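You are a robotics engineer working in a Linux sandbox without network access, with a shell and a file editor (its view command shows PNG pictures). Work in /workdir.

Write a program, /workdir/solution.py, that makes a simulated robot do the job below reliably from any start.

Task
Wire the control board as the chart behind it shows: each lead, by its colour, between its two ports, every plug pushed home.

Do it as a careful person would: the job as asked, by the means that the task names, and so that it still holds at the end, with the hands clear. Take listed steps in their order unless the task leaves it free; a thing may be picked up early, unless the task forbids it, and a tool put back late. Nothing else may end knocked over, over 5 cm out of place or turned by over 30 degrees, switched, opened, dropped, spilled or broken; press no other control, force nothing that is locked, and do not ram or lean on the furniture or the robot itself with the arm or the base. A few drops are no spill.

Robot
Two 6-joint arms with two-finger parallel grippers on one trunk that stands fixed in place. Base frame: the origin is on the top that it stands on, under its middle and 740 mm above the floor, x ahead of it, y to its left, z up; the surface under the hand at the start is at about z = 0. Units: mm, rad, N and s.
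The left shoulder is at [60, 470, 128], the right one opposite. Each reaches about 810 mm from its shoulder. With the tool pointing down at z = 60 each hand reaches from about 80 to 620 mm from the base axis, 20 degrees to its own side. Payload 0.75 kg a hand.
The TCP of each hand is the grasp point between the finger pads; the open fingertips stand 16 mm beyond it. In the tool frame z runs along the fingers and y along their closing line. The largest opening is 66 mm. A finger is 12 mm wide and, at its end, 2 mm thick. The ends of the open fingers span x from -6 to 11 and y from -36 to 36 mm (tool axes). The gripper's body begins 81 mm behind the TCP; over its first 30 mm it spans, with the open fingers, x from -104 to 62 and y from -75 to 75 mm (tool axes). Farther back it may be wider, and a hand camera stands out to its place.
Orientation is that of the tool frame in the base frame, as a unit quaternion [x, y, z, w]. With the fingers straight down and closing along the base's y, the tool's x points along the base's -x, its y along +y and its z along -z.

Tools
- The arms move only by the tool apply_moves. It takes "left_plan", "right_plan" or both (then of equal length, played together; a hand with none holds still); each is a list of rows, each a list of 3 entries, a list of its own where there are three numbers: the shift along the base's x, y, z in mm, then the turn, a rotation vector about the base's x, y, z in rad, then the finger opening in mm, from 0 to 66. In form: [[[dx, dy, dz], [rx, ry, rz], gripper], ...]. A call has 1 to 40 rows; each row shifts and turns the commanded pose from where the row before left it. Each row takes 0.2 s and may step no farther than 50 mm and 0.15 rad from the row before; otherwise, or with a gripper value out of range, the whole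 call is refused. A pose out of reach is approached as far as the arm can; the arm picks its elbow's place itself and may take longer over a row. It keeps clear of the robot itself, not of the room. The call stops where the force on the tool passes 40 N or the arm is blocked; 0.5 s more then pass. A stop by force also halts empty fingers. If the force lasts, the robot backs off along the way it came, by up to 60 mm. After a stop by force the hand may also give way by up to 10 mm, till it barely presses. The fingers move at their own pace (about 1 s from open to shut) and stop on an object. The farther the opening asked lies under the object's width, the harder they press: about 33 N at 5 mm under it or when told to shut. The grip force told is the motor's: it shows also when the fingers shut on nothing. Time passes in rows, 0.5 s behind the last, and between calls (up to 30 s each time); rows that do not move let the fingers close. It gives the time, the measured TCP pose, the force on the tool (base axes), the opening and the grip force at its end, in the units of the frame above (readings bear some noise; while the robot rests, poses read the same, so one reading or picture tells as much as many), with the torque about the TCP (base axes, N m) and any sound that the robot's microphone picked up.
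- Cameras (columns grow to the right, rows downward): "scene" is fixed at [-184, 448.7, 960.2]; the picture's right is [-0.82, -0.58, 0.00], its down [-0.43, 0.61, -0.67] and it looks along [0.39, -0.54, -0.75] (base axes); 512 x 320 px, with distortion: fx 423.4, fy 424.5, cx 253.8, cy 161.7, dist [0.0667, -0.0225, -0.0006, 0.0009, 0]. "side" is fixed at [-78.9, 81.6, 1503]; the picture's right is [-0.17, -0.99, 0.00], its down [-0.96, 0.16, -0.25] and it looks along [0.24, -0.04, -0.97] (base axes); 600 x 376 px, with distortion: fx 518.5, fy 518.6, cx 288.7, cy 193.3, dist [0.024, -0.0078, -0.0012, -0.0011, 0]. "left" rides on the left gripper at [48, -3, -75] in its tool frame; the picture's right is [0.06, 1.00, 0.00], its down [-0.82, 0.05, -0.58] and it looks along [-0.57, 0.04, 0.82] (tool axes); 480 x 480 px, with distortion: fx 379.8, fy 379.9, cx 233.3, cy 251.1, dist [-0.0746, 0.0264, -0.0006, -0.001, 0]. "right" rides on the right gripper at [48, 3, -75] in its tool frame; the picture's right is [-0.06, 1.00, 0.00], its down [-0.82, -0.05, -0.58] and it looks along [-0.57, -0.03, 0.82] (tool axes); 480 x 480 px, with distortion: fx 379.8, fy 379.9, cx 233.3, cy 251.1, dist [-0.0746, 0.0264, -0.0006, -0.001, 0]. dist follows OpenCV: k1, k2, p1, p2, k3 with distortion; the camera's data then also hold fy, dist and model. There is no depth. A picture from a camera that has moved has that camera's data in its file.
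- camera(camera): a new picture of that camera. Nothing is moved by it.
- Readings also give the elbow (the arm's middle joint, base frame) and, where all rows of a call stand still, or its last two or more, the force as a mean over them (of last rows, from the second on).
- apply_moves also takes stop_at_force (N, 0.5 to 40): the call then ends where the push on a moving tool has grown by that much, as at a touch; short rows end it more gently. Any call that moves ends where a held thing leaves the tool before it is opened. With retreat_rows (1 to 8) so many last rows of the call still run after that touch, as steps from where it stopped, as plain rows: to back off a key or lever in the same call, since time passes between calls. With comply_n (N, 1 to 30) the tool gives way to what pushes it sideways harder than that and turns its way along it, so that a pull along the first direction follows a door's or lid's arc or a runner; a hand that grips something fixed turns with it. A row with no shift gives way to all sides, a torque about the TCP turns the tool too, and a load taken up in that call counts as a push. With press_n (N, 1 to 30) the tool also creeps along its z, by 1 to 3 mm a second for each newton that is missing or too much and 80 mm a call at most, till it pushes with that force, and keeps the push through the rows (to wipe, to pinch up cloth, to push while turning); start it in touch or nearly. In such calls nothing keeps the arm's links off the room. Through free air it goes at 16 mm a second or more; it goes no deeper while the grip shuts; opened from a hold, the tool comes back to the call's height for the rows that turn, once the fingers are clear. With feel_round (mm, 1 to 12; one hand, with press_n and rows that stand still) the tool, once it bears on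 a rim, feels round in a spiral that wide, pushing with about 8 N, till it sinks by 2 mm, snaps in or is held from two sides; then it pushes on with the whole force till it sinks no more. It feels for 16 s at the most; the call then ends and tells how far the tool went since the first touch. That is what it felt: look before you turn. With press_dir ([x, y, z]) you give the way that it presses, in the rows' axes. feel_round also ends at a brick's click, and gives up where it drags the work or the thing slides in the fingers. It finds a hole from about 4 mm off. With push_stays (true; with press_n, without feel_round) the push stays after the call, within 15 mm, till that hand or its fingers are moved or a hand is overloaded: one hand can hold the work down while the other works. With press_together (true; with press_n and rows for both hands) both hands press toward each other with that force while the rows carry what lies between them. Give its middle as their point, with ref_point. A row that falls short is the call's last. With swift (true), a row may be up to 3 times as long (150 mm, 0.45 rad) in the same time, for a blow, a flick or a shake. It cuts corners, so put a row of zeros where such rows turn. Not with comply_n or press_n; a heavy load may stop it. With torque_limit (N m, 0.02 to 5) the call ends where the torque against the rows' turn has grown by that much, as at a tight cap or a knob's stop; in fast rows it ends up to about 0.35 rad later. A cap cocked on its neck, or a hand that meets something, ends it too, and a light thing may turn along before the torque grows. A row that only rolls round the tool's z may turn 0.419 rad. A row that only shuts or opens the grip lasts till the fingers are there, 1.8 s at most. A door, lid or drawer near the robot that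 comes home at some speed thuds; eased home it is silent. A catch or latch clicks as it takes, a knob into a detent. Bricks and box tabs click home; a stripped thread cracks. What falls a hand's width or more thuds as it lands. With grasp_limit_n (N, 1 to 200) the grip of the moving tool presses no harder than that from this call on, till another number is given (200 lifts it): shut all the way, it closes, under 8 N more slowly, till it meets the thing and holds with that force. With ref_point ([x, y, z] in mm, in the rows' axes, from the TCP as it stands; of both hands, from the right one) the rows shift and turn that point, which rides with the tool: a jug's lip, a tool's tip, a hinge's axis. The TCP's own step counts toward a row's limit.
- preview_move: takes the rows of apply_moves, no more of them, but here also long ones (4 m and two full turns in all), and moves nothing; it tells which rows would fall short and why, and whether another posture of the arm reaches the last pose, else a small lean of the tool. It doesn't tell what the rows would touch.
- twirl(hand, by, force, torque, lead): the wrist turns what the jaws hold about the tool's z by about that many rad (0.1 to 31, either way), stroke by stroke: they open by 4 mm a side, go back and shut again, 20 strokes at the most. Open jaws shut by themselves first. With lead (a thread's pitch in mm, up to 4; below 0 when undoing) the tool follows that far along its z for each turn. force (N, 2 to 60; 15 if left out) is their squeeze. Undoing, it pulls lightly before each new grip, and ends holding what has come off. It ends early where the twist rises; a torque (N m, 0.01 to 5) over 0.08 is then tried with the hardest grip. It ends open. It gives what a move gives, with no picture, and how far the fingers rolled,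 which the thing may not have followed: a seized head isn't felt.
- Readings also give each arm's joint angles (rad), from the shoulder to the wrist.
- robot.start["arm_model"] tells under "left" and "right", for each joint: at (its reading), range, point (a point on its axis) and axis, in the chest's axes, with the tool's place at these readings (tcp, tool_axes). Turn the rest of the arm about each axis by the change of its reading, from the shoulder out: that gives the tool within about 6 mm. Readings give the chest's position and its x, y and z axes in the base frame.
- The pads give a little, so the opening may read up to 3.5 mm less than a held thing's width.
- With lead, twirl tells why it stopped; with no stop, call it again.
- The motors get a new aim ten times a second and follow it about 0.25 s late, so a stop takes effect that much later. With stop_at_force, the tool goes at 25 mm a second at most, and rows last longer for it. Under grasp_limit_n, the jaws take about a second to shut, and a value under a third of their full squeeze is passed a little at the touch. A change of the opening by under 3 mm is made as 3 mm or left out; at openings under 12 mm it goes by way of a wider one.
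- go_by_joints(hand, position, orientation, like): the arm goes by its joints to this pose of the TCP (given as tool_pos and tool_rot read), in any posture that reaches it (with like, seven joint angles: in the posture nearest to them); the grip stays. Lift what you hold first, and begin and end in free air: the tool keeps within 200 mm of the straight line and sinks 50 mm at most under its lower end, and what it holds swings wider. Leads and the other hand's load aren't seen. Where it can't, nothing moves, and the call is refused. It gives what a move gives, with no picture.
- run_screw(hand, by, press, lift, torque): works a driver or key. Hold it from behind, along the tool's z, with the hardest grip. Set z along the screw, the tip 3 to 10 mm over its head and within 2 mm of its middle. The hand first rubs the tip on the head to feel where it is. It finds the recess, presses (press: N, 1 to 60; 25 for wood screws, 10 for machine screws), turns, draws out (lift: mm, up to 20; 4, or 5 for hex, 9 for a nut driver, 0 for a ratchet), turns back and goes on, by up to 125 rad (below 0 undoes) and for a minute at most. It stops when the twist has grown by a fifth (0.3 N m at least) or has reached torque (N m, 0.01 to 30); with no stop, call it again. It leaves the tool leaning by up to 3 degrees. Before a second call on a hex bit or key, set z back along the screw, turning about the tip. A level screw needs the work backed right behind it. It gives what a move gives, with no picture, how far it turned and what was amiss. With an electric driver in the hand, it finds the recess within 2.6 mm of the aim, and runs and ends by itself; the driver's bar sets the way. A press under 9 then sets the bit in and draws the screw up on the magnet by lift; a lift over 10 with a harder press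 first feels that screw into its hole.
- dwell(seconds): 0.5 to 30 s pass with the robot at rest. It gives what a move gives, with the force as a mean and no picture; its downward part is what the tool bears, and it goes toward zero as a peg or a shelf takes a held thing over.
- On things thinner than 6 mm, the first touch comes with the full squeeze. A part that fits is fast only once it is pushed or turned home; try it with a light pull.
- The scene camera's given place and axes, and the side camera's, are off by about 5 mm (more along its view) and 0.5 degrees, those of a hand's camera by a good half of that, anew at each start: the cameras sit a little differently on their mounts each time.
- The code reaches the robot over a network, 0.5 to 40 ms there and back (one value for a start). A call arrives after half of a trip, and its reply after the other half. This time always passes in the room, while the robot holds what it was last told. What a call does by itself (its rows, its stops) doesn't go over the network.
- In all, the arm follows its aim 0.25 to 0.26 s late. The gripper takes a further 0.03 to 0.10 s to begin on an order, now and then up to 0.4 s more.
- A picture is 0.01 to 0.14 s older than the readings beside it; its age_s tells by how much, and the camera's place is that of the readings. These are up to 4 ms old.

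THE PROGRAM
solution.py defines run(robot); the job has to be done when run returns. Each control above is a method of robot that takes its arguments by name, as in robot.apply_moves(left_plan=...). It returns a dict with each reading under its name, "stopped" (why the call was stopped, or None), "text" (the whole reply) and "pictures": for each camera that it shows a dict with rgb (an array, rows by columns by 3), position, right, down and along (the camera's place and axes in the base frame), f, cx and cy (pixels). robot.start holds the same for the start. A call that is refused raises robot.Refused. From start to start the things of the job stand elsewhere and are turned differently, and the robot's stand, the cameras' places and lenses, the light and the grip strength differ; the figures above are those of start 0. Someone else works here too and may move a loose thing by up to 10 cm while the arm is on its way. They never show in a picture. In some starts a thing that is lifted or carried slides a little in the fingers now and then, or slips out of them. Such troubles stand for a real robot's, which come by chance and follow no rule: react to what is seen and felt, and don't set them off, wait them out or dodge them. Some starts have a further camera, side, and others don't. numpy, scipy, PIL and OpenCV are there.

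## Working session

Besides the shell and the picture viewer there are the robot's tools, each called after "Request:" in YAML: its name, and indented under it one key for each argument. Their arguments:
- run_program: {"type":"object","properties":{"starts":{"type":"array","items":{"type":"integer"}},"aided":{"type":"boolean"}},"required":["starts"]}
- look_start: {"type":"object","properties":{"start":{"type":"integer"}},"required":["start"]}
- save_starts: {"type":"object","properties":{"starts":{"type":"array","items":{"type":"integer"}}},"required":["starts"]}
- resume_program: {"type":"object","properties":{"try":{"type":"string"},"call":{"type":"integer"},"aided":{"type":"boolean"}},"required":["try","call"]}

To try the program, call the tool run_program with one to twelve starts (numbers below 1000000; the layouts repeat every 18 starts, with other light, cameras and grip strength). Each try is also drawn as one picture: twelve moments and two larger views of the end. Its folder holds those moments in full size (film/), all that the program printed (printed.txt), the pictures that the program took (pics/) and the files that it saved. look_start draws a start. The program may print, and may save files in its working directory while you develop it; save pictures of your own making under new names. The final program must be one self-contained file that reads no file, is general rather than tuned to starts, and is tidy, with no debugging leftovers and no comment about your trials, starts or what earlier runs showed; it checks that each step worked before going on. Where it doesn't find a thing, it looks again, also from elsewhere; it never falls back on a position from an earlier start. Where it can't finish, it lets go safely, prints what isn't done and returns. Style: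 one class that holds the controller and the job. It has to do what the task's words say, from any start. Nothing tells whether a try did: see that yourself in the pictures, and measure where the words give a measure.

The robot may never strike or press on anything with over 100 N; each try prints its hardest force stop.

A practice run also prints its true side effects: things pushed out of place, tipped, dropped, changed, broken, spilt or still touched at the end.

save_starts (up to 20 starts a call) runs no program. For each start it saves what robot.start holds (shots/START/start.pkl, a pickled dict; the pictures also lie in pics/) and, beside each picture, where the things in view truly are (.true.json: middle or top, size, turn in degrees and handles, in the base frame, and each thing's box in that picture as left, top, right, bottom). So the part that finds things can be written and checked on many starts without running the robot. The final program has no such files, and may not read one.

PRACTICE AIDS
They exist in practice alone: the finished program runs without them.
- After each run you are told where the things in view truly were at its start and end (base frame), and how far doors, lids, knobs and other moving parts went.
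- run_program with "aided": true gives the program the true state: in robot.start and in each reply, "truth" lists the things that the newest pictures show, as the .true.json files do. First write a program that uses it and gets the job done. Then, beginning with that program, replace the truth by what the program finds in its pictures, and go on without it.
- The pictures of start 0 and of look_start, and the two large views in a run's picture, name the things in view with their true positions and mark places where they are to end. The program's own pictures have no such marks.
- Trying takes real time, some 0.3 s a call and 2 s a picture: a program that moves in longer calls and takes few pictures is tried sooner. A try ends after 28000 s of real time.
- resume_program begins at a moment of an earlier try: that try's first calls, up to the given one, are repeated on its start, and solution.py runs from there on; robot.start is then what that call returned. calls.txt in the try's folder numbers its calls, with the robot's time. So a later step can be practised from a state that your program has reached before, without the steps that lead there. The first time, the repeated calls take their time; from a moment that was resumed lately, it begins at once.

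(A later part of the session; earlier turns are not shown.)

View /workdir/v/a.png

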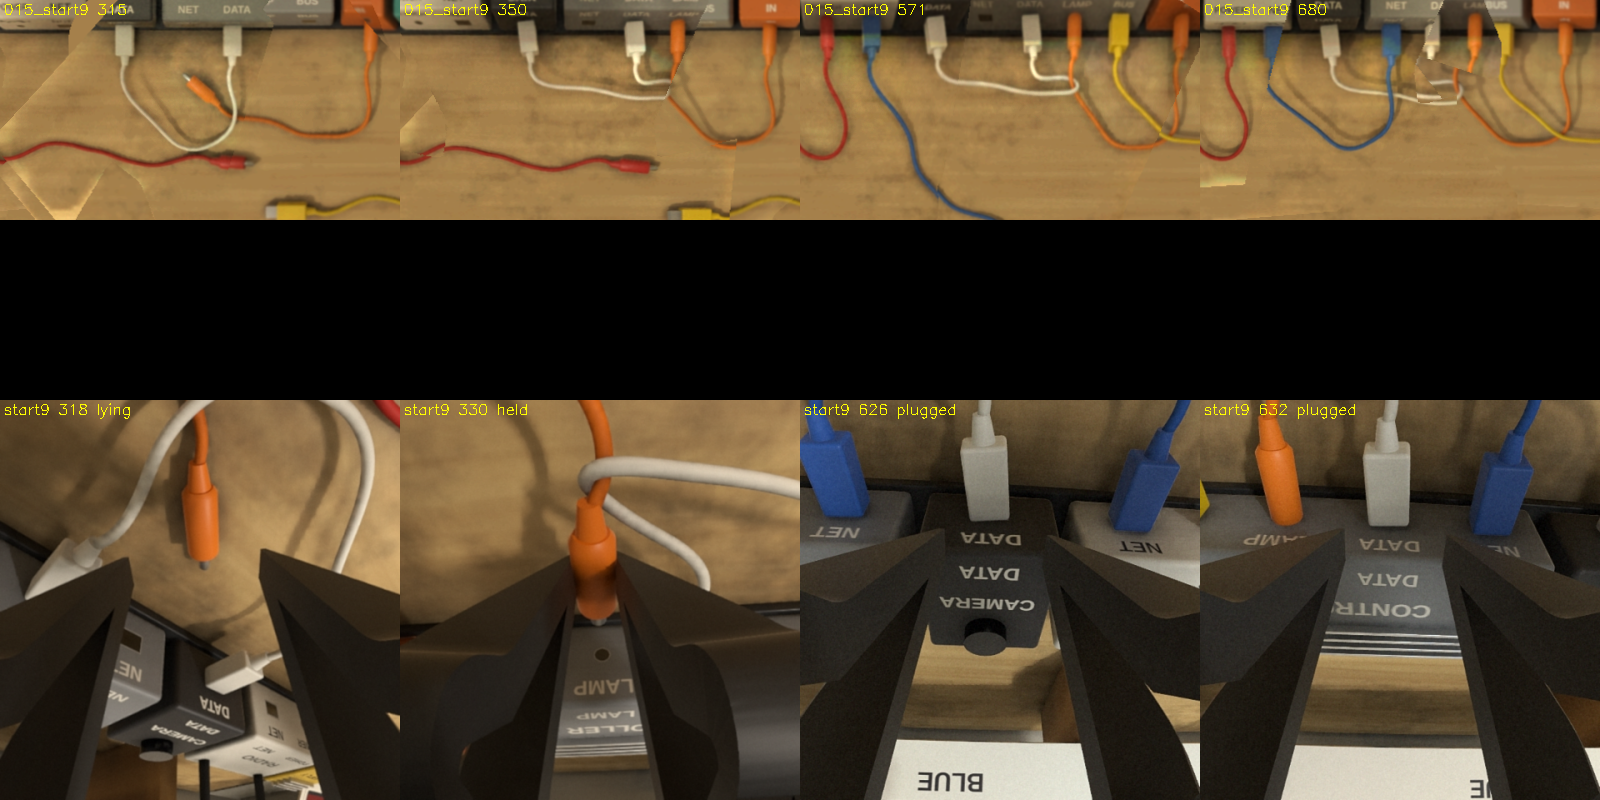

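```bash
cd /workdir && wc -l src/*.py && cat src/a_geom.py
```

```text
   427 src/a_geom.py
   334 src/b_plug.py
   212 src/c_ctrl.py
   165 src/d_look.py
    47 src/e1.py
    23 src/e2.py
    25 src/e3.py
    72 src/e4.py
    57 src/e5.py
    14 src/e6.py
    61 src/e7.py
    40 src/e8.py
   214 src/e_hand.py
   225 src/f_plan.py
   128 src/g_job.py
    56 src/x_dev.py
  2100 total
"""Wires the control board as the chart behind it shows."""
import itertools

import cv2
import numpy as np
from scipy.linalg import block_diag
from scipy.spatial.transform import Rotation

HANDS = ("left", "right")
DEG = np.pi / 180
OPEN = 66.0

# The board, in its own frame: the origin lies on the bench under the middle of the modules'
# front faces; x points into them, y to the left, z up.
TOP, DEPTH, FEET, PLATE, LIP, PORT_Z, BOARD_END = 48.0, 63.0, 4.0, 8.0, 4.0, 24.0, 325.0
WOOD, BLACK = (165, 128, 75), (28, 28, 28)
MODULES = (  # y, width, colour, width of the printed name, and its ink's middle from y
    (282, 58, (175, 140, 30), 41, 1.9), (202, 90, (180, 170, 150), 39, 0.7), (122, 58, (45, 43, 40), 40, -0.1),
    (0, 174, (110, 110, 105), 82, -0.2), (-122, 58, (190, 90, 30), 34, -0.6), (-202, 90, (35, 115, 105), 38, 0.6),
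    (-282, 58, (80, 50, 115), 42, 0.0))
PORTS = (  # y, kind, label
    (282, "round", "OUT"), (223, "round", "POWER"), (181, "square", "NET"), (122, "flat", "DATA"),
    (63, "square", "NET"), (21, "flat", "DATA"), (-21, "round", "LAMP"), (-63, "square", "BUS"),
    (-122, "round", "IN"), (-181, "square", "IN"), (-223, "square", "OUT"), (-282, "square", "IN"))
LABELS = {  # width, and the ink's middle from the label's: to the left, upward
    "OUT": (19, 0.5, 0.2), "POWER": (29, 0.0, 0.2), "NET": (18, 1.0, 0.2), "DATA": (23, 0.6, 0.0),
    "LAMP": (26, -0.7, -0.1), "BUS": (18.5, 0.5, -0.1), "IN": (9, 0.15, 0.0)}
MOUTHS = {"round": (8.0, 8.0), "square": (14.5, 11.0), "flat": (14.6, 7.2)}

# A finger's outline in the hand's frame, y counted outward from its pad.
FINGER = np.array([(17.0, 16.5, -15.0), (11.8, 1.0, 15.6), (11.5, 0.0, 15.6), (1.7, 0.0, 16.0), (-17.3, 5.6, -35.0)])

# The map of the bench, in the base frame, one cell to the millimetre.
MAP_X, MAP_Y = np.arange(-20.0, 540.0), np.arange(-720.0, 720.0)
CELLS = np.stack(np.meshgrid(MAP_X, MAP_Y, [0.0], indexing="ij"), -1)[:, :, 0]

# A wall may stand beside the bench: the elbows go no farther than this past the board's ends.
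ELBOW_ROOM = 170.0

# Half of the band within which friction holds each joint, what each metre of reach adds to it,
# and the joints' stiffness in N m per rad.
STICTION = np.array([0.13, 0.15, 0.25, 0.25, 0.25, 0.15]) * DEG
STICTION_BY_REACH = np.array([0.0, 1.8, 0.35, 0.0, 0.0, 0.0]) * DEG
STIFFNESS = np.array([170.0, 150.0, 400.0, 50.0, 150.0, 20.0])


# ---------------------------------------------------------------------------- geometry

def pose(turn=(0, 0, 0), shift=(0, 0, 0)):
    """A 4 x 4 pose from a rotation vector (or matrix) and a shift."""
    T = np.eye(4)
    turn = np.array(turn, float)
    T[:3, :3] = turn if turn.ndim == 2 else cv2.Rodrigues(turn)[0]
    T[:3, 3] = shift
    return T


def inverse(T):
    return pose(T[:3, :3].T, -T[:3, :3].T @ T[:3, 3])


def apply(T, points):
    return np.asarray(points, float) @ T[:3, :3].T + T[:3, 3]


def rotvec(R):
    return Rotation.from_matrix(R[:3, :3]).as_rotvec()


def nudge(z):
    """A small pose from three shifts and three turns."""
    return pose(z[3:6], z[:3])


def offset(T):
    """The inverse of nudge."""
    return np.r_[T[:3, 3], rotvec(T)]


def gap(A, B):
    """Shift and turn from pose A to pose B, in the axes that both are given in."""
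    return np.r_[B[:3, 3] - A[:3, 3], rotvec(B[:3, :3] @ A[:3, :3].T)]


def flat(x, y, z, yaw):
    return pose((0, 0, yaw), (x, y, z))


def raised(T, height):
    return pose(shift=(0, 0, height)) @ T


def heading(T):
    return np.arctan2(T[1, 0], T[0, 0])


def wrap(angle):
    return (angle + np.pi) % (2 * np.pi) - np.pi


def downward(lean=0.0):
    """The hand pointing down, its camera behind it, its fingers leaning ahead (+x) by lean."""
    return pose((0, -lean, 0)) @ pose((0, np.pi, 0))


def spread(*sigmas):
    """A covariance from three spreads in mm and three in degrees."""
    return np.diag((np.array(sigmas, float) * [1, 1, 1, DEG, DEG, DEG]) ** 2)


def chain(arm, q):
    """How each joint's axis, and last the tool, is displaced at joint angles q."""
    links = [np.eye(4)]
    for axis, point, angle in zip(arm["axis"], arm["point"], q - arm["at"]):
        R = cv2.Rodrigues(axis * angle)[0]
        links.append(links[-1] @ pose(R, point - R @ point))
    return np.array(links)


def forward(arm, q):
    """The tool's pose at joint angles q, and the Jacobian of its shift and turn."""
    links = chain(arm, q)
    T = links[-1] @ arm["tool"]
    axes, points = (np.einsum("nij,nj->ni", links[:-1, :3, :3], arm[key]) for key in ("axis", "point"))
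    return T, np.vstack([np.cross(axes, T[:3, 3] - points - links[:-1, :3, 3]).T, axes.T])


def solve(arm, target, q):
    """Joint angles near q that put the tool at target, or None."""
    q = np.array(q, float)
    weight = np.array([1, 1, 1, 200, 200, 200.0])
    for _ in range(10):
        T, J = forward(arm, q)
        miss, J = gap(T, target) * weight, J * weight[:, None]
        if np.abs(miss).max() < 0.01:
            return q
        step = np.linalg.solve(J.T @ J + 4 * np.eye(6), J.T @ miss)
        q = np.clip(q + step * min(1, 0.5 / np.abs(step).max()), *arm["range"].T)
    return None


def project(view, points):
    """Pixels of points given in the camera's frame."""
    points = np.asarray(points, float)
    depth = np.maximum(points[..., 2], 5.0)
    x, y = np.clip(points[..., 0] / depth, -3, 3), np.clip(points[..., 1] / depth, -3, 3)
    k1, k2, p1, p2 = view["dist"][:4]
    r2 = np.minimum(x * x + y * y, 1.5)
    scale = 1 + k1 * r2 + k2 * r2 * r2
    return np.stack([view["f"] * (x * scale + 2 * p1 * x * y + p2 * (r2 + 2 * x * x)) + view["cx"],
                     view["fy"] * (y * scale + p1 * (r2 + 2 * y * y) + 2 * p2 * x * y) + view["cy"]], -1)


def sample(image, pixels):
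    pixels = np.asarray(pixels, np.float32)
    if pixels.ndim == 2:
        return sample(image, pixels[:, None])[:, 0]
    return cv2.remap(image, pixels[..., 0], pixels[..., 1], cv2.INTER_LINEAR)


def camera_pose(picture):
    u, _, v = np.linalg.svd(np.array([picture["right"], picture["down"], picture["along"]], float).T)
    return pose(u @ v, picture["position"])


def fit(view, T, prior, measure, rounds, guess=(0,) * 6, bloom=1e-3):
    """Refines T (a thing's pose in the camera's frame) under a prior covariance in the thing's frame.

    measure(T, round) gives points of the thing, the pixels where they are seen, the direction in
    which each is measured and its spread; bloom is the spread of an error that all of them share.
    Returns the change, its covariance and the residuals.
    """
    z, stiffness = np.r_[guess, 0.0], np.linalg.inv(block_diag(prior, bloom ** 2))
    normal, residual = stiffness, np.zeros(0)
    steps = np.diag([1e-2] * 3 + [1e-4] * 3 + [1e-2])
    for each in rounds:
        found = measure(T @ nudge(z), each)
        if len(found) == 0:
            return np.zeros(6), prior, np.zeros(0)
        points, seen, direction, sigma = found[:, :3], found[:, 3:5], found[:, 5:7], found[:, 7]

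        def misses(change):
            return (np.sum((project(view, apply(T @ nudge(change), points)) - seen) * direction, 1) + change[6]) / sigma

        residual = misses(z)
        J = np.array([(misses(z + step) - residual) / step.sum() for step in steps]).T
        for softness in (8, 4, 2, 1.5, 1.5):
            weight = 1 / (1 + (residual / softness) ** 2)
            normal = J.T @ (J * weight[:, None]) + stiffness
            z = z - np.linalg.solve(normal, J.T @ (residual * weight) + stiffness @ z)
            residual = misses(z)
    return z[:6], np.linalg.inv(normal)[:6, :6], residual


def find_edges(view, T, edges, reach, sigma, least=0.4):
    """Looks across a thing's edges for steps of the expected colour.

    Each row of edges holds a point, the edge's direction, a direction to its inner side and the
    colour step (inner less outer, in roots of the values). Returns rows as fit() takes them.
    """
    points, along, inward, contrast = edges[:, :3], edges[:, 3:6], edges[:, 6:9], edges[:, 9:]
    pixels = project(view, apply(T, points))
    tangent = project(view, apply(T, points + along)) - pixels
    across = np.c_[-tangent[:, 1], tangent[:, 0]] / (np.linalg.norm(tangent, axis=1)[:, None] + 1e-9)
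    across *= np.sign(np.sum(across * (project(view, apply(T, points + inward)) - pixels), 1))[:, None]
    ticks = np.arange(-reach - 1.5, reach + 1.6, 0.5)
    line = pixels[:, None] + across[:, None] * ticks[None, :, None]
    shade = np.einsum("nkc,nc->nk", sample(view["root"], line), contrast / np.linalg.norm(contrast, axis=1)[:, None])
    free = sample(view["free"], line) > 0.99
    step = (shade[:, 4:] - shade[:, :-4]) * (free[:, 4:] & free[:, :-4])
    best = step[:, 1:-1].argmax(1) + 1
    before, peak, after = (step[np.arange(len(step)), best + k] for k in (-1, 0, 1))
    good = (peak > least) & (before > 0) & (after > 0) & (peak >= np.maximum(before, after))
    good &= sample(view["free"], pixels) > 0.99
    place = ticks[best + 2] + 0.25 * (before - after) / np.minimum(before - 2 * peak + after, -1e-6)
    return np.c_[points, pixels + across * place[:, None], across, np.full(len(points), sigma)][good]


def edge_rows(start, end, inward, inner, outer, pitch=6.0, margin=4.0):
    """Points along a straight edge, as find_edges() takes them."""
    start, end = np.array(start, float), np.array(end, float)
    length = np.linalg.norm(end - start)
    along = (end - start) / length
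    return [np.r_[start + along * s, along, inward, np.sqrt(inner) - np.sqrt(outer)]
            for s in np.linspace(margin, length - margin, max(2, int(length / pitch)))]


# ---------------------------------------------------------------------------- the fingers

def finger_outline(opening, side):
    return FINGER * [1, side, 1] + [0, side * opening / 2, 0]


def free_of_fingers(view, mount, opening, margin=3):
    """1 where the picture is not covered by the fingers."""
    height, width = view["rgb"].shape[:2]
    free = np.ones((height, width), np.uint8)
    for side in (-1, 1):
        far, *tip, root = project(view, apply(inverse(mount), finger_outline(opening, side)))
        far, root = tip[0] + 8 * (far - tip[0]), tip[-1] + 3 * (root - tip[-1])
        outline = np.array([far, *tip, root, (far[0], root[1])])
        cv2.fillPoly(free, [np.int32(outline * 4)], 0, shift=2)
    free[[0, -1]], free[:, [0, -1]] = 0, 0
    return cv2.erode(free, np.ones((2 * margin + 1,) * 2, np.uint8)).astype(np.float32)


def find_mount(views, mount):
    """The camera's pose in the frame of the fingers, from their outline in several pictures."""
    brightest = np.max([view["root"] for view in views], 0)
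    view = dict(views[0], root=brightest, free=np.ones(brightest.shape[:2], np.float32))
    rows = []
    for side in (-1, 1):
        far, back, tip, front, root = finger_outline(view["opening"], side)
        rows += edge_rows(back, (back + far) / 2, (0, side, -3), BLACK, WOOD, 2, 1.5)
        rows += edge_rows(tip, front, (0, side, 0), BLACK, WOOD, 1, 1.5)
        rows += edge_rows(front, (front + root) / 2, (0, side, 0), BLACK, WOOD, 3, 1.5)
    z, _, residual = fit(view, inverse(mount), spread(4, 4, 4, 0.3, 0.3, 0.3),
                         lambda T, reach: find_edges(view, T, np.array(rows), reach, reach / 5, 0.8), (30, 15, 6, 3))
    if np.sum(np.abs(residual) < 2) < len(rows) / 2:
        return None
    return inverse(inverse(mount) @ nudge(z))


# ---------------------------------------------------------------------------- the board

def board_edges():
    rows = edge_rows((-LIP, -BOARD_END, FEET), (-LIP, BOARD_END, FEET), (0, 0, 1), BLACK, WOOD)
    for y, width, colour, _, _ in MODULES:
        colour = np.array(colour)
        if colour.max() < 60:
            continue
        rows += edge_rows((0, y - width / 2, PLATE), (0, y + width / 2, PLATE), (0, 0, 1), colour, BLACK)
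        for side in (-1, 1):
            end = y + side * width / 2
            rows += edge_rows((0, end, PLATE), (0, end, TOP), (0, -side, 0), colour, colour * 0.3)
            rows += edge_rows((0, end, TOP), (0.6 * DEPTH, end, TOP), (0, -side, 0), colour, colour * 0.3)
    return np.array(rows)


def board_marks():
    """The ports and the printing: middle, its ink's offset, upward direction, width and height."""
    marks = []
    for y, kind, label in PORTS:
        width, aside, up = LABELS[label]
        marks.append(((0, y, PORT_Z), (0, 0), (0, 0, 1), *MOUTHS[kind]))
        marks.append(((0, y, 40.0), (aside, up), (0, 0, 1), width, 7.0))
        marks.append(((10.3, y, TOP + 0.25), (aside, up), (1, 0, 0), width, 7.0))
    return marks + [((28.4, y, TOP + 0.25), (aside, 0), (1, 0, 0), width, 9.0) for y, _, _, width, aside in MODULES]


BOARD_EDGES, BOARD_MARKS = board_edges(), board_marks()


def find_marks(view, T, sigma):
    """Finds the middles of the ports and labels near where T puts them; rows as fit() takes them."""
    rows, eye = [], inverse(T)[:3, 3]
    left = np.array([0.0, 1.0, 0.0])
    for index, (middle, ink, up, width, height) in enumerate(BOARD_MARKS):
        middle, up = np.array(middle, float), np.array(up, float)
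        sight = eye - middle
        distance = np.linalg.norm(sight)
        if sight @ np.cross(up, left) * view["f"] < 0.45 * distance ** 2 or index in view.get("hidden", ()):
            continue
        a = np.arange(-width / 2 - 3, width / 2 + 3.1, 0.4)
        b = np.arange(-height / 2 - 2, height / 2 + 2.1, 0.4)
        place = middle
        for _ in range(2):
            pixels = project(view, apply(T, place + a[None, :, None] * left + b[:, None, None] * up))
            shown = sample(view["free"], pixels).min(0) > 0.99
            whole = shown[4:-4].all()
            if shown.sum() < 25 or (not whole and index % 3 == 0 and index < 36):
                break
            patch = sample(view["log"], pixels)[:, shown]
            low, high = (cv2.blur(rim.mean(0, keepdims=True), (9, 1)) for rim in (patch[:2], patch[-2:]))
            share = np.linspace(0, 1, len(b))[:, None, None]
            ink_depth = np.linalg.norm(patch - low * (1 - share) - high * share, axis=-1)
            full = np.percentile(ink_depth, 93)
            if full < 0.15:
                break
            weight = np.clip(ink_depth / full - 0.3, 0, 0.5)
            move = np.array([weight.sum(0) @ a[shown], weight.sum(1) @ b]) / weight.sum()
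            place = place + (move[0] - ink[0]) * whole * left + move[1] * up
        else:
            breadth = np.sqrt(weight.sum(1) @ (b - move[1]) ** 2 / weight.sum()) / height
            if not 0.17 < breadth < 0.42 or abs(move[1]) > 0.8 or np.linalg.norm(low - high, axis=-1).max() > 0.6:
                continue
            seen = place + (ink[0] if whole else move[0]) * left
            point = middle + (ink[0] if whole else move[0]) * left + ink[1] * whole * up
            pixel, to_left, to_up = project(view, apply(T, [seen, seen + left, seen + up]))
            for line, size in ((to_left - pixel, 1 if whole else 3), (to_up - pixel, 1 + width / 15 if whole else 0)):
                if size:
                    rows.append(np.r_[point, pixel, np.array([-line[1], line[0]]) / np.linalg.norm(line), sigma * size, index])
    return np.array(rows)


def sketch_board(view, T, shrink, border):
    """A coarse drawing of the board at T, with its coverage as a fourth channel."""
    size = np.array(view["rgb"].shape[:2]) // shrink + 2 * border
    image = np.zeros((*size, 4), np.uint8)

    def face(corners, colour):
        corners = apply(T, corners)
        if corners[:, 2].min() > 15:
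            pixels = project(view, corners) / shrink + border
            cv2.fillConvexPoly(image, np.int32(pixels * 8), [int(v) for v in colour] + [255], 8, 3)

    for y in range(-340, 340, 20):
        face([(-25, y, 0), (DEPTH + 40, y, 0), (DEPTH + 40, y + 20, 0), (-25, y + 20, 0)], WOOD)
    for y in np.arange(-BOARD_END, BOARD_END, 26):
        face([(-LIP, y, FEET), (DEPTH + LIP, y, PLATE), (DEPTH + LIP, y + 26, PLATE), (-LIP, y + 26, FEET)], BLACK)
    eye = inverse(T)[:3, 3]
    for y, width, colour, _, _ in sorted(MODULES, key=lambda module: -abs(module[0] - eye[1])):
        a, b, colour = y - width / 2, y + width / 2, np.array(colour)
        for end in (a, b):
            face([(0, end, PLATE), (DEPTH, end, PLATE), (DEPTH, end, TOP), (0, end, TOP)], colour * 0.5)
        face([(0, a, PLATE), (0, b, PLATE), (0, b, TOP), (0, a, TOP)], colour * 0.85)
        face([(0, a, TOP), (0, b, TOP), (DEPTH, b, TOP), (DEPTH, a, TOP)], colour)
    return image.astype(np.float32)


def correlate(image, shown, pattern, covered):
    """Normalised correlation of a masked pattern over a masked image, and the overlap's area."""
    def slide(a, b):
        return cv2.matchTemplate(np.ascontiguousarray(a, np.float32), np.ascontiguousarray(b, np.float32), cv2.TM_CCORR)

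    area = slide(shown, covered) + 1
    both = first = second = 0
    for k in range(3):
        a, b = image[..., k] * shown, pattern[..., k] * covered
        sum_a, sum_b = slide(a, covered), slide(shown, b)
        both = both + slide(a, b) - sum_a * sum_b / area
        first = first + slide(a * image[..., k], covered) - sum_a ** 2 / area
        second = second + slide(shown, b * pattern[..., k]) - sum_b ** 2 / area
    return both / np.sqrt(np.maximum(first * second, 1.0)), area


def match_board(view, T, border):
    """Rolls and swings the camera till the drawing of the board fits the picture; also gives the score."""
    shrink = 4
    picture = cv2.resize(view["root"], None, fx=1 / shrink, fy=1 / shrink, interpolation=cv2.INTER_AREA)
    free = cv2.resize(view["free"], None, fx=1 / shrink, fy=1 / shrink, interpolation=cv2.INTER_AREA) > 0.99
    best = (-1.0, T)
    for roll in np.arange(-8, 9, 2) * DEG:
        rolled = pose((0, 0, roll)) @ T
        sketch = sketch_board(view, rolled, shrink, border)
        score, area = correlate(np.sqrt(sketch[..., :3]), sketch[..., 3] / 255, picture, free)
        score *= area > 1200
        row, column = np.unravel_index(score.argmax(), score.shape)
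        if score[row, column] > best[0]:
            swing = np.array([row - border, border - column, 0]) * shrink / view["f"]
            best = (score[row, column], pose(swing) @ rolled)
    return best


def overhead(view, xs, ys, z):
    """Pixels of a level grid, whether the picture shows them, and how far the eye is off each point's plumb line."""
    points = np.stack([*np.meshgrid(xs, ys, indexing="ij"), np.full((len(xs), len(ys)), z)], -1)
    seen = apply(inverse(view["eye"]), points)
    pixels = project(view, seen)
    shown = (sample(view["free"], pixels) > 0.99) & (seen[..., 2] > 30)
    return pixels, shown, np.linalg.norm(points[..., :2] - view["eye"][:2, 3], axis=-1) / (view["eye"][2, 3] - z)


def spot_board(view):
    """The likeliest places and yaws of the board, from its modules' colours."""
    cell, reach = 5.0, 70
    xs, ys = (view["eye"][k, 3] + cell * np.arange(-150, 151) for k in (0, 1))
    pixels, shown, slant = overhead(view, xs, ys, TOP)
    picture, shown = sample(cv2.blur(view["root"], (5, 5)), pixels), shown & (slant < 1.1)
    u, v = np.meshgrid(*[cell * np.arange(-reach, reach + 1)] * 2, indexing="ij")
    found, places = [], []
    for yaw in np.arange(-28, 29, 4) * DEG:
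        x, y = u * np.cos(yaw) + v * np.sin(yaw), v * np.cos(yaw) - u * np.sin(yaw)
        pattern = np.zeros((*x.shape, 3)) + WOOD
        for middle, width, colour, _, _ in MODULES:
            pattern[(np.abs(y - middle) < width / 2 + 3) & (x > -20) & (x < DEPTH)] = colour
        covered = (x > -45) & (x < DEPTH + 20) & (np.abs(y) < BOARD_END + 20)
        score, area = correlate(picture, shown, np.sqrt(pattern), covered)
        score *= np.minimum(area / 1100, 1)
        for _ in range(2):
            i, j = np.unravel_index(score.argmax(), score.shape)
            found.append((score[i, j], xs[i + reach], ys[j + reach], 0.0, yaw))
            score[max(i - 12, 0):i + 12, max(j - 12, 0):j + 12] = 0
    for score, *place in sorted(found, reverse=True):
        if score > 0.4 and all(np.hypot(place[0] - other[0], place[1] - other[1]) > 60 for other in places):
            places.append(np.array(place))
    return places[:3]
```

```bash
cd /workdir && cat src/b_plug.py
```

```text
# ---------------------------------------------------------------------------- leads and plugs

# Each lead's kind of plug, and its hue against the wood (logarithms of red and of blue over green).
LEADS = {"red": ("round", (0.95, 0.15)), "orange": ("round", (0.45, -0.75)), "white": ("flat", (-0.16, 0.36)),
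         "blue": ("square", (-0.65, 0.95)), "yellow": ("square", (0.0, -1.2)), "green": ("square", (-1.0, -0.25))}
# A plug's frame lies in its body's front face, x toward the nose. Sizes are along, across, up.
BODY, BOOT, MIDDLE = 29.1, 10.5, np.array([-14.5, 0.0, 0.0])
SHAPES = {"square": {"body": (BODY, 16.0, 13.0), "nose": (11.0, 11.7, 8.0)},
          "flat": {"body": (BODY, 16.0, 12.0), "nose": (7.4, 12.0, 4.5)},
          "round": {"body": (BODY, 13.0, 13.0), "nose": (8.0, 5.5, 5.5)}}
# The cable's length and thickness, and the steps in which it is followed.
CABLE, THICK, STEP = 222.0, 5.0, 4.0
# The fingers' lean and their place behind a plug's front, the height at which it is carried, the
# least and the most that the other plug then trails behind, and how far a lead is lifted to shift it.
LEAN, ALONG, CARRY, TRAIL, LIFT = 15 * DEG, 18.0, 58.0, (175.0, 243.0), 42.0
# What the planner charges for shifting a lead before wiring it.
DETOUR = 170.0


def rounded_box(back, front, width, height, bevel):
    """Points on a box with rounded edges."""
    k = np.arange(400) + 0.5
    x = 1 - k / 200
    ways = np.c_[x, np.sqrt(1 - x * x) * np.cos(k * 2.39996), np.sqrt(1 - x * x) * np.sin(k * 2.39996)]
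    return np.sign(ways) * (np.array([front - back, width, height]) / 2 - bevel) + bevel * ways + [(front + back) / 2, 0, 0]


def turned(*profile):
    """Points on a turned part, from places along it and the radii there."""
    return np.array([(x, r * np.cos(a), r * np.sin(a)) for x, r in profile for a in np.arange(0, 360, 7.5) * DEG])


def plug_parts(kind):
    """The body, the boot and the nose."""
    (_, width, height), nose = SHAPES[kind]["body"], SHAPES[kind]["nose"]
    boot = turned((-BODY - BOOT, 2.6), (-BODY, 4.3))
    if kind == "round":
        return (turned((-BODY, 5.2), (1.7 - BODY, 6.25), (-1.1, 6.25), (0, 5.15)), boot,
                turned((-2, 2.75), (nose[0] - 1.5, 2.75), (nose[0] - 0.5, 2.2), (nose[0], 1.4)))
    return rounded_box(-BODY, 0, width, height, 1.85), boot, rounded_box(-2, *nose, 0.3)


PARTS = {kind: plug_parts(kind) for kind in SHAPES}


def likeness(tone, colour):
    """0 on wood and on other colours, 1 on a lead of this colour; tone is the log picture less the wood's."""
    hue, wanted = tone[..., [0, 2]] - tone[..., 1:2], np.array(LEADS[colour][1], np.float32)
    size = np.linalg.norm(wanted)
    along = hue @ wanted / size
    aside = np.abs(hue @ np.array([-wanted[1], wanted[0]])) / size
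    like = np.clip(along / size * 1.5 - 0.15, 0, 1) * np.clip(2 - aside / (0.03 + 0.2 * np.abs(along)), 0, 1)
    if colour == "white":
        return like * np.clip((tone[..., 1] + 0.75) * 4, 0, 1) * np.clip((0.75 - along) * 6, 0, 1)
    return like * np.clip((tone.max(-1) + 1.9) * 3, 0, 1)


def shade(view, colour):
    """A picture of how much each pixel has of a lead's colour, be it lit, shaded or glossy."""
    if colour not in view:
        tone = view["tone"]
        red, blue = tone[..., 0] - tone[..., 1], tone[..., 2] - tone[..., 1]
        lit = np.clip((tone.max(-1) + 1.6) * 3, 0, 1)
        if colour == "white":
            like = np.clip((blue - red) * 3.5, -0.3, 1.3) * np.clip((tone[..., 1] + 1.4) * 3, 0, 1)
        elif colour == "green":
            like = np.clip((-red - 0.08) * 3, 0, 1) * np.clip((0.3 - blue) * 7, 0, 1) * lit
        elif colour == "red":
            like = np.clip((red + 0.6 * np.minimum(blue, 0) - 0.1) * 1.7, 0, 1) * lit
        elif colour == "orange":
            like = np.clip((red - 0.15) * 5, 0, 1)
        else:
            like = 0
        view[colour] = (like if colour == "white" else np.maximum(like, likeness(tone, colour))).astype(np.float32)
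    return view[colour]


def outline(view, T, kind, pitch=4.0):
    """Points on a plug's outline in the picture: place on the plug, pixel, outward direction and part.

    The parts are 0 the body, 1 the boot, 2 the nose and 3 the body's edge before the nose.
    """
    hulls, rows = [], []
    for points in PARTS[kind]:
        pixels = project(view, apply(T, points)).astype(np.float32)
        order = cv2.convexHull(pixels, returnPoints=False)[:, 0]
        hulls.append((points[order], pixels[order]))

    def inside(part, pixel):
        return cv2.pointPolygonTest(hulls[part][1], (float(pixel[0]), float(pixel[1])), True) > -2

    from_behind = inverse(T)[0, 3] < 0
    for part, (points, pixels) in enumerate(hulls[:2] if view.get("plugged") else hulls):
        points, closed = np.vstack([points, points[:1]]), np.vstack([pixels, pixels[:1]])
        steps = np.diff(closed, axis=0)
        run = np.r_[0, np.cumsum(np.linalg.norm(steps, axis=1))]
        for at in np.arange(0.01, run[-1], pitch):
            k = np.searchsorted(run, at) - 1
            share = (at - run[k]) / (run[k + 1] - run[k])
            point, pixel = points[k] + share * (points[k + 1] - points[k]), closed[k] + share * steps[k]
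            at_nose = part == 0 and inside(2, pixel)
            if inside(1 if part == 0 else 0, pixel) or (at_nose and not from_behind):
                continue
            if part == 1 and point[0] < PARTS[kind][1][:, 0].min() + 1:
                continue
            outward = np.array([steps[k, 1], -steps[k, 0]]) / (run[k + 1] - run[k])
            rows.append(np.r_[point, pixel, outward * np.sign(outward @ (pixel - pixels.mean(0))), 3 if at_nose else part])
    return np.array(rows).reshape(-1, 8)


def by_contrast(rows, colour):
    """The points of an outline that show by their contrast alone, not by the lead's colour."""
    return (rows[:, 7] == 2) | ((rows[:, 7] == 3) & (colour == "white"))


def find_outline(view, T, colour, reach):
    """Looks across a plug's outline for the end of its colour; rows as fit() takes them, and the part."""
    rows = outline(view, T, LEADS[colour][0])
    if len(rows) == 0:
        return rows
    points, outward, plain = rows[:, :3], rows[:, 5:7], by_contrast(rows, colour)
    pixels = project(view, apply(T, points))
    ticks = np.arange(-reach - 4, reach + 4.1, 0.5)
    line = pixels[:, None] + outward[:, None] * ticks[None, :, None]
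    like, root = sample(shade(view, colour), line), sample(view["root"], line)
    free = sample(view["free"], line) > 0.99
    slope = np.linalg.norm(root[:, 6:-2] - root[:, 2:-6], axis=-1)
    fall = np.where(plain[:, None], np.minimum(slope * 0.6, 0.7), like[:, :-8] - like[:, 8:]) * (free[:, :-8] & free[:, 8:])
    best = (fall * slope)[:, 4:-4].argmax(1) + 4
    each = np.arange(len(rows))
    around = best[:, None] + np.arange(-3, 4)
    weight = slope[each[:, None], around]
    weight = np.maximum(weight - 0.6 * weight.max(1, keepdims=True), 0) + 1e-6
    place = np.sum(weight * ticks[around + 4], 1) / weight.sum(1)
    good = (fall[each, best] > 0.35) & (np.abs(place) < reach)
    sigma = (0.5 + reach / 4) * np.where(rows[:, 7] == 2, 2.0, 1.0)
    return np.c_[points, pixels + outward * place[:, None], outward, sigma, rows[:, 7]][good]


def search_plug(view, T, colour, turns, shifts):
    """Tries turns about the body's middle and shifts of a plug's pose T; gives the best pose and its score."""
    like, best = shade(view, colour), (-1.0, T)
    for turn in turns:
        swung = pose(shift=MIDDLE) @ pose(turn) @ pose(shift=-MIDDLE)
        rows = outline(view, T @ swung, LEADS[colour][0], 5.0)
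        if len(rows) == 0:
            continue
        pixels = project(view, apply(T, apply(swung, rows[:, :3]) + shifts[:, None]))
        inner, outer = pixels - 2.5 * rows[:, 5:7], pixels + 2.5 * rows[:, 5:7]
        contrast = np.linalg.norm(sample(view["root"], inner) - sample(view["root"], outer), axis=-1)
        fall = np.where(by_contrast(rows, colour), np.minimum(contrast * 0.3, 0.5), sample(like, inner) - sample(like, outer))
        free = np.minimum(sample(view["free"], inner), sample(view["free"], outer)) > 0.99
        score = np.sum(np.clip(fall, -0.3, 0.8) * free, 1) / (free.sum(1) + 0.15 * len(rows))
        if score.max() > best[0]:
            best = (score.max(), T @ pose(shift=shifts[score.argmax()]) @ swung)
    return best[::-1]


def map_pixels(points):
    return np.stack([points[..., 1] - MAP_Y[0], points[..., 0] - MAP_X[0]], -1)


def read_map(image, points):
    return sample(image, map_pixels(np.atleast_2d(points)))


def around(point, radius):
    """The cells of the map near a point."""
    return np.hypot(MAP_X[:, None] - point[0], MAP_Y - point[1]) < radius


def room_from(cells):
    """How far each cell of the map is from the nearest of these."""
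    return cv2.distanceTransform((~cells).astype(np.uint8), cv2.DIST_L2, 5)


def widened(cells, by):
    return room_from(cells) <= by


def grid(*axes):
    return np.stack(np.meshgrid(*axes, indexing="ij"), -1).reshape(-1, len(axes)).astype(float)


def spot_plugs(like, kind):
    """Plugs lying on the map of a lead's colour, best first."""
    (length, width, height), nose = SHAPES[kind]["body"], SHAPES[kind]["nose"][0]
    half, middle = width / 2, np.linspace(3 - length, -3, 6)
    patches = ((1.0, grid(middle, (2 - half, 0, half - 2))),
               (0.35, grid(-length - np.array([4, 8, 12, 16]), (0,))),
               (-0.6, grid(middle, (-half - 5, half + 5))),
               (-0.25, grid(-length - np.array([5, 9]), (-half - 1, half + 1))),
               (-0.2, grid(np.array([3, 6]), (-half, half))),
               (-0.35, grid(nose + np.array([4, 8]), (-2, 0, 2))))
    points = np.vstack([patch for _, patch in patches]) + [length / 2, 0]
    weights = np.concatenate([np.full(len(patch), weight / len(patch)) for weight, patch in patches])
    tried = (points[None] + grid(np.arange(-9, 10, 1.5), np.arange(-3, 3.1, 1.5))[:, None]) @ [1, 1j]
    yaws = np.arange(0, 360, 6) * DEG
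    tried = (tried[None] * np.exp(1j * yaws)[:, None, None]).reshape(-1, len(points))
    yaws = np.repeat(yaws, len(tried) // len(yaws))
    thick = cv2.GaussianBlur(like, (0, 0), 4.0)
    found = []
    for _ in range(14):
        i, j = np.unravel_index(thick.argmax(), thick.shape)
        if thick[i, j] < 0.5:
            break
        cv2.circle(thick, (int(j), int(i)), 14, 0, -1)
        score = sample(like, np.stack([tried.imag + j, tried.real + i], -1)) @ weights
        first = score.argmax()
        for best in (first, np.argmax(score * (np.cos(yaws - yaws[first]) < 0))):
            if score[best] > 0.5:
                front = tried[best, 0] - np.exp(1j * yaws[best]) * ((points[0] - [length / 2, 0]) @ [1, 1j])
                T = flat(MAP_X[i] + front.real, MAP_Y[j] + front.imag, height / 2, yaws[best])
                cable = sum(read_map(like, C[:3, 3])[0] for C in follow_cable(like, T, 64)[3:])
                found.append((score[best] + 0.03 * cable, T))
    plugs = []
    for score, T in sorted(found, key=lambda each: -each[0]):
        if score > 0.85 and all(np.linalg.norm(body_middle(T) - body_middle(other)) > 13 for other in plugs):
            plugs.append(T)
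    return plugs


def body_middle(T):
    return apply(T, MIDDLE)


def follow_cable(like, plug, length=CABLE - 8):
    """Poses along the cable behind a lying plug, one to each STEP, all heading toward the plug."""
    point, way, lost, poses = apply(plug, (-BODY, 0, 0)), heading(plug), 0, []
    turns = np.linspace(-0.5, 0.5, 11)
    while len(poses) < length / STEP and lost < 9:
        back = -np.c_[np.cos(way + turns), np.sin(way + turns), 0 * turns]
        ahead = sample(like, map_pixels(point + back[:, None] * np.array([3, 5, 8, 12, 17])[:, None]))
        best = np.argmax(ahead.mean(1) - 0.2 * np.abs(turns))
        point, way = point + STEP * back[best], way + turns[best]
        lost = 0 if read_map(like, point)[0] > 0.3 else lost + 1
        poses.append(flat(*point[:2], THICK / 2, way))
    return poses[:len(poses) - lost]


def bent(plug, bend, length):
    """Where the cable behind a plug is after so much length, if it lies in an even arc; heading away from the plug."""
    angle = bend * length / CABLE
    chord = length * np.sinc(angle / 2 / np.pi)
    end = apply(plug, (-BODY - chord * np.cos(angle / 2), -chord * np.sin(angle / 2), 0))
    return flat(*end[:2], THICK / 2, heading(plug) + np.pi + angle)


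def glide(start, place, turn):
    """Level poses from start to a place, turning by so much on the way."""
    return [flat(*(start[:3, 3] + (place - start[:3, 3]) * share), heading(start) + turn * share)
            for share in (0.25, 0.5, 0.75, 1)]


def apart(A, B):
    return np.linalg.norm(A[:2, 3] - B[:2, 3])


def bearing(start, end):
    return np.arctan2(end[1] - start[1], end[0] - start[0])


def fit_plug(view, T, colour, prior, guess):
    """Refines a plug's pose in the camera's frame from a guess, T being the expected pose.

    Also gives the share of its body's outline that was found.
    """
    z = fit(view, T, prior, lambda T, reach: find_outline(view, T, colour, reach), (5, 3, 2), offset(inverse(T) @ guess),
            0.5 if LEADS[colour][0] == "round" else 0.2)[0]
    T = T @ nudge(z)
    expected, found = outline(view, T, LEADS[colour][0]), find_outline(view, T, colour, 1.5)
    if len(found) == 0:
        return T, 0.0
    ends = expected[:, None, 3:5] + expected[:, None, 5:7] * np.array([-2.0, 2.0])[:, None]
    visible = np.sum((expected[:, 7] % 3 == 0) & (sample(view["free"], ends).min(1) > 0.99))
    return T, np.sum(found[:, 8] % 3 == 0) / max(visible, 12)


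def about_pads(doubt):
    """A covariance about the middle of the finger pads, carried over to the plug's frame."""
    lever = np.eye(6)
    lever[2, 4], lever[1, 5] = -12, 12
    return lever @ doubt @ lever.T


def grip_on(size, along, lean=LEAN, tilt=0.0):
    """The hand's pose in the frame of a lying thing of this width and height, the fingertips just off the bench."""
    lowest = 0.7 - size[1] / 2 + abs(np.sin(tilt)) * (size[0] / 2 + 5)
    return pose((tilt, 0, 0), (-along, 0, lowest)) @ downward(lean) @ pose(shift=-FINGER[2])


def girth(colour):
    return SHAPES[LEADS[colour][0]]["body"][1:]


def nose_length(colour):
    return SHAPES[LEADS[colour][0]]["nose"][0]


def usual_grip(colour):
    return grip_on(girth(colour), ALONG)


def sits_well(held, colour):
    """Whether a plug that sits so in the fingers can be brought home without their meeting the module."""
    hand = inverse(held)
    heel, tip, root = apply(hand, FINGER[2:])
    foremost = tip[0] + max(root[0] - tip[0], 0) * (TOP - PORT_Z - tip[2]) / (root[2] - tip[2])
    return foremost < 2 and tip[0] > 9 - BODY and heel[2] + tip[2] < -1 and -5 * DEG < np.arcsin(hand[0, 2]) < 40 * DEG


def finger_room(room, hand, width):
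    """The least room at and between the fingertips of a hand that is open round a thing of this width."""
    return read_map(room, apply(hand, grid((1, 6, 11), (-width / 2 - 4, 0, width / 2 + 4), [16]))).min()


def slewed(plug, angle):
    """A lying plug's pose after fingers that come askew by an angle have turned it straight."""
    return plug @ flat(5 - ALONG, 0, 0, angle) @ pose(shift=(ALONG - 5, 0, 0))


def trail(points, tail, loops):
    """Where a lead's far plug is dragged to as the other is carried through the points, whether the
    cable still runs under a wired loop then, and whether it is hooked round one on the way."""
    under, hooked = True, False
    for point in np.concatenate([np.linspace(a, b, 8) for a, b in zip(points, points[1:])]):
        length = np.linalg.norm((tail - point)[:2])
        tail = point + (tail - point) * np.clip(length, *TRAIL) / length
        covered = read_map(loops, np.linspace(point, tail, 25)) > 0.5
        under = under and covered.any()
        hooked = hooked or (under and covered[0])
    return tail, under, hooked
```

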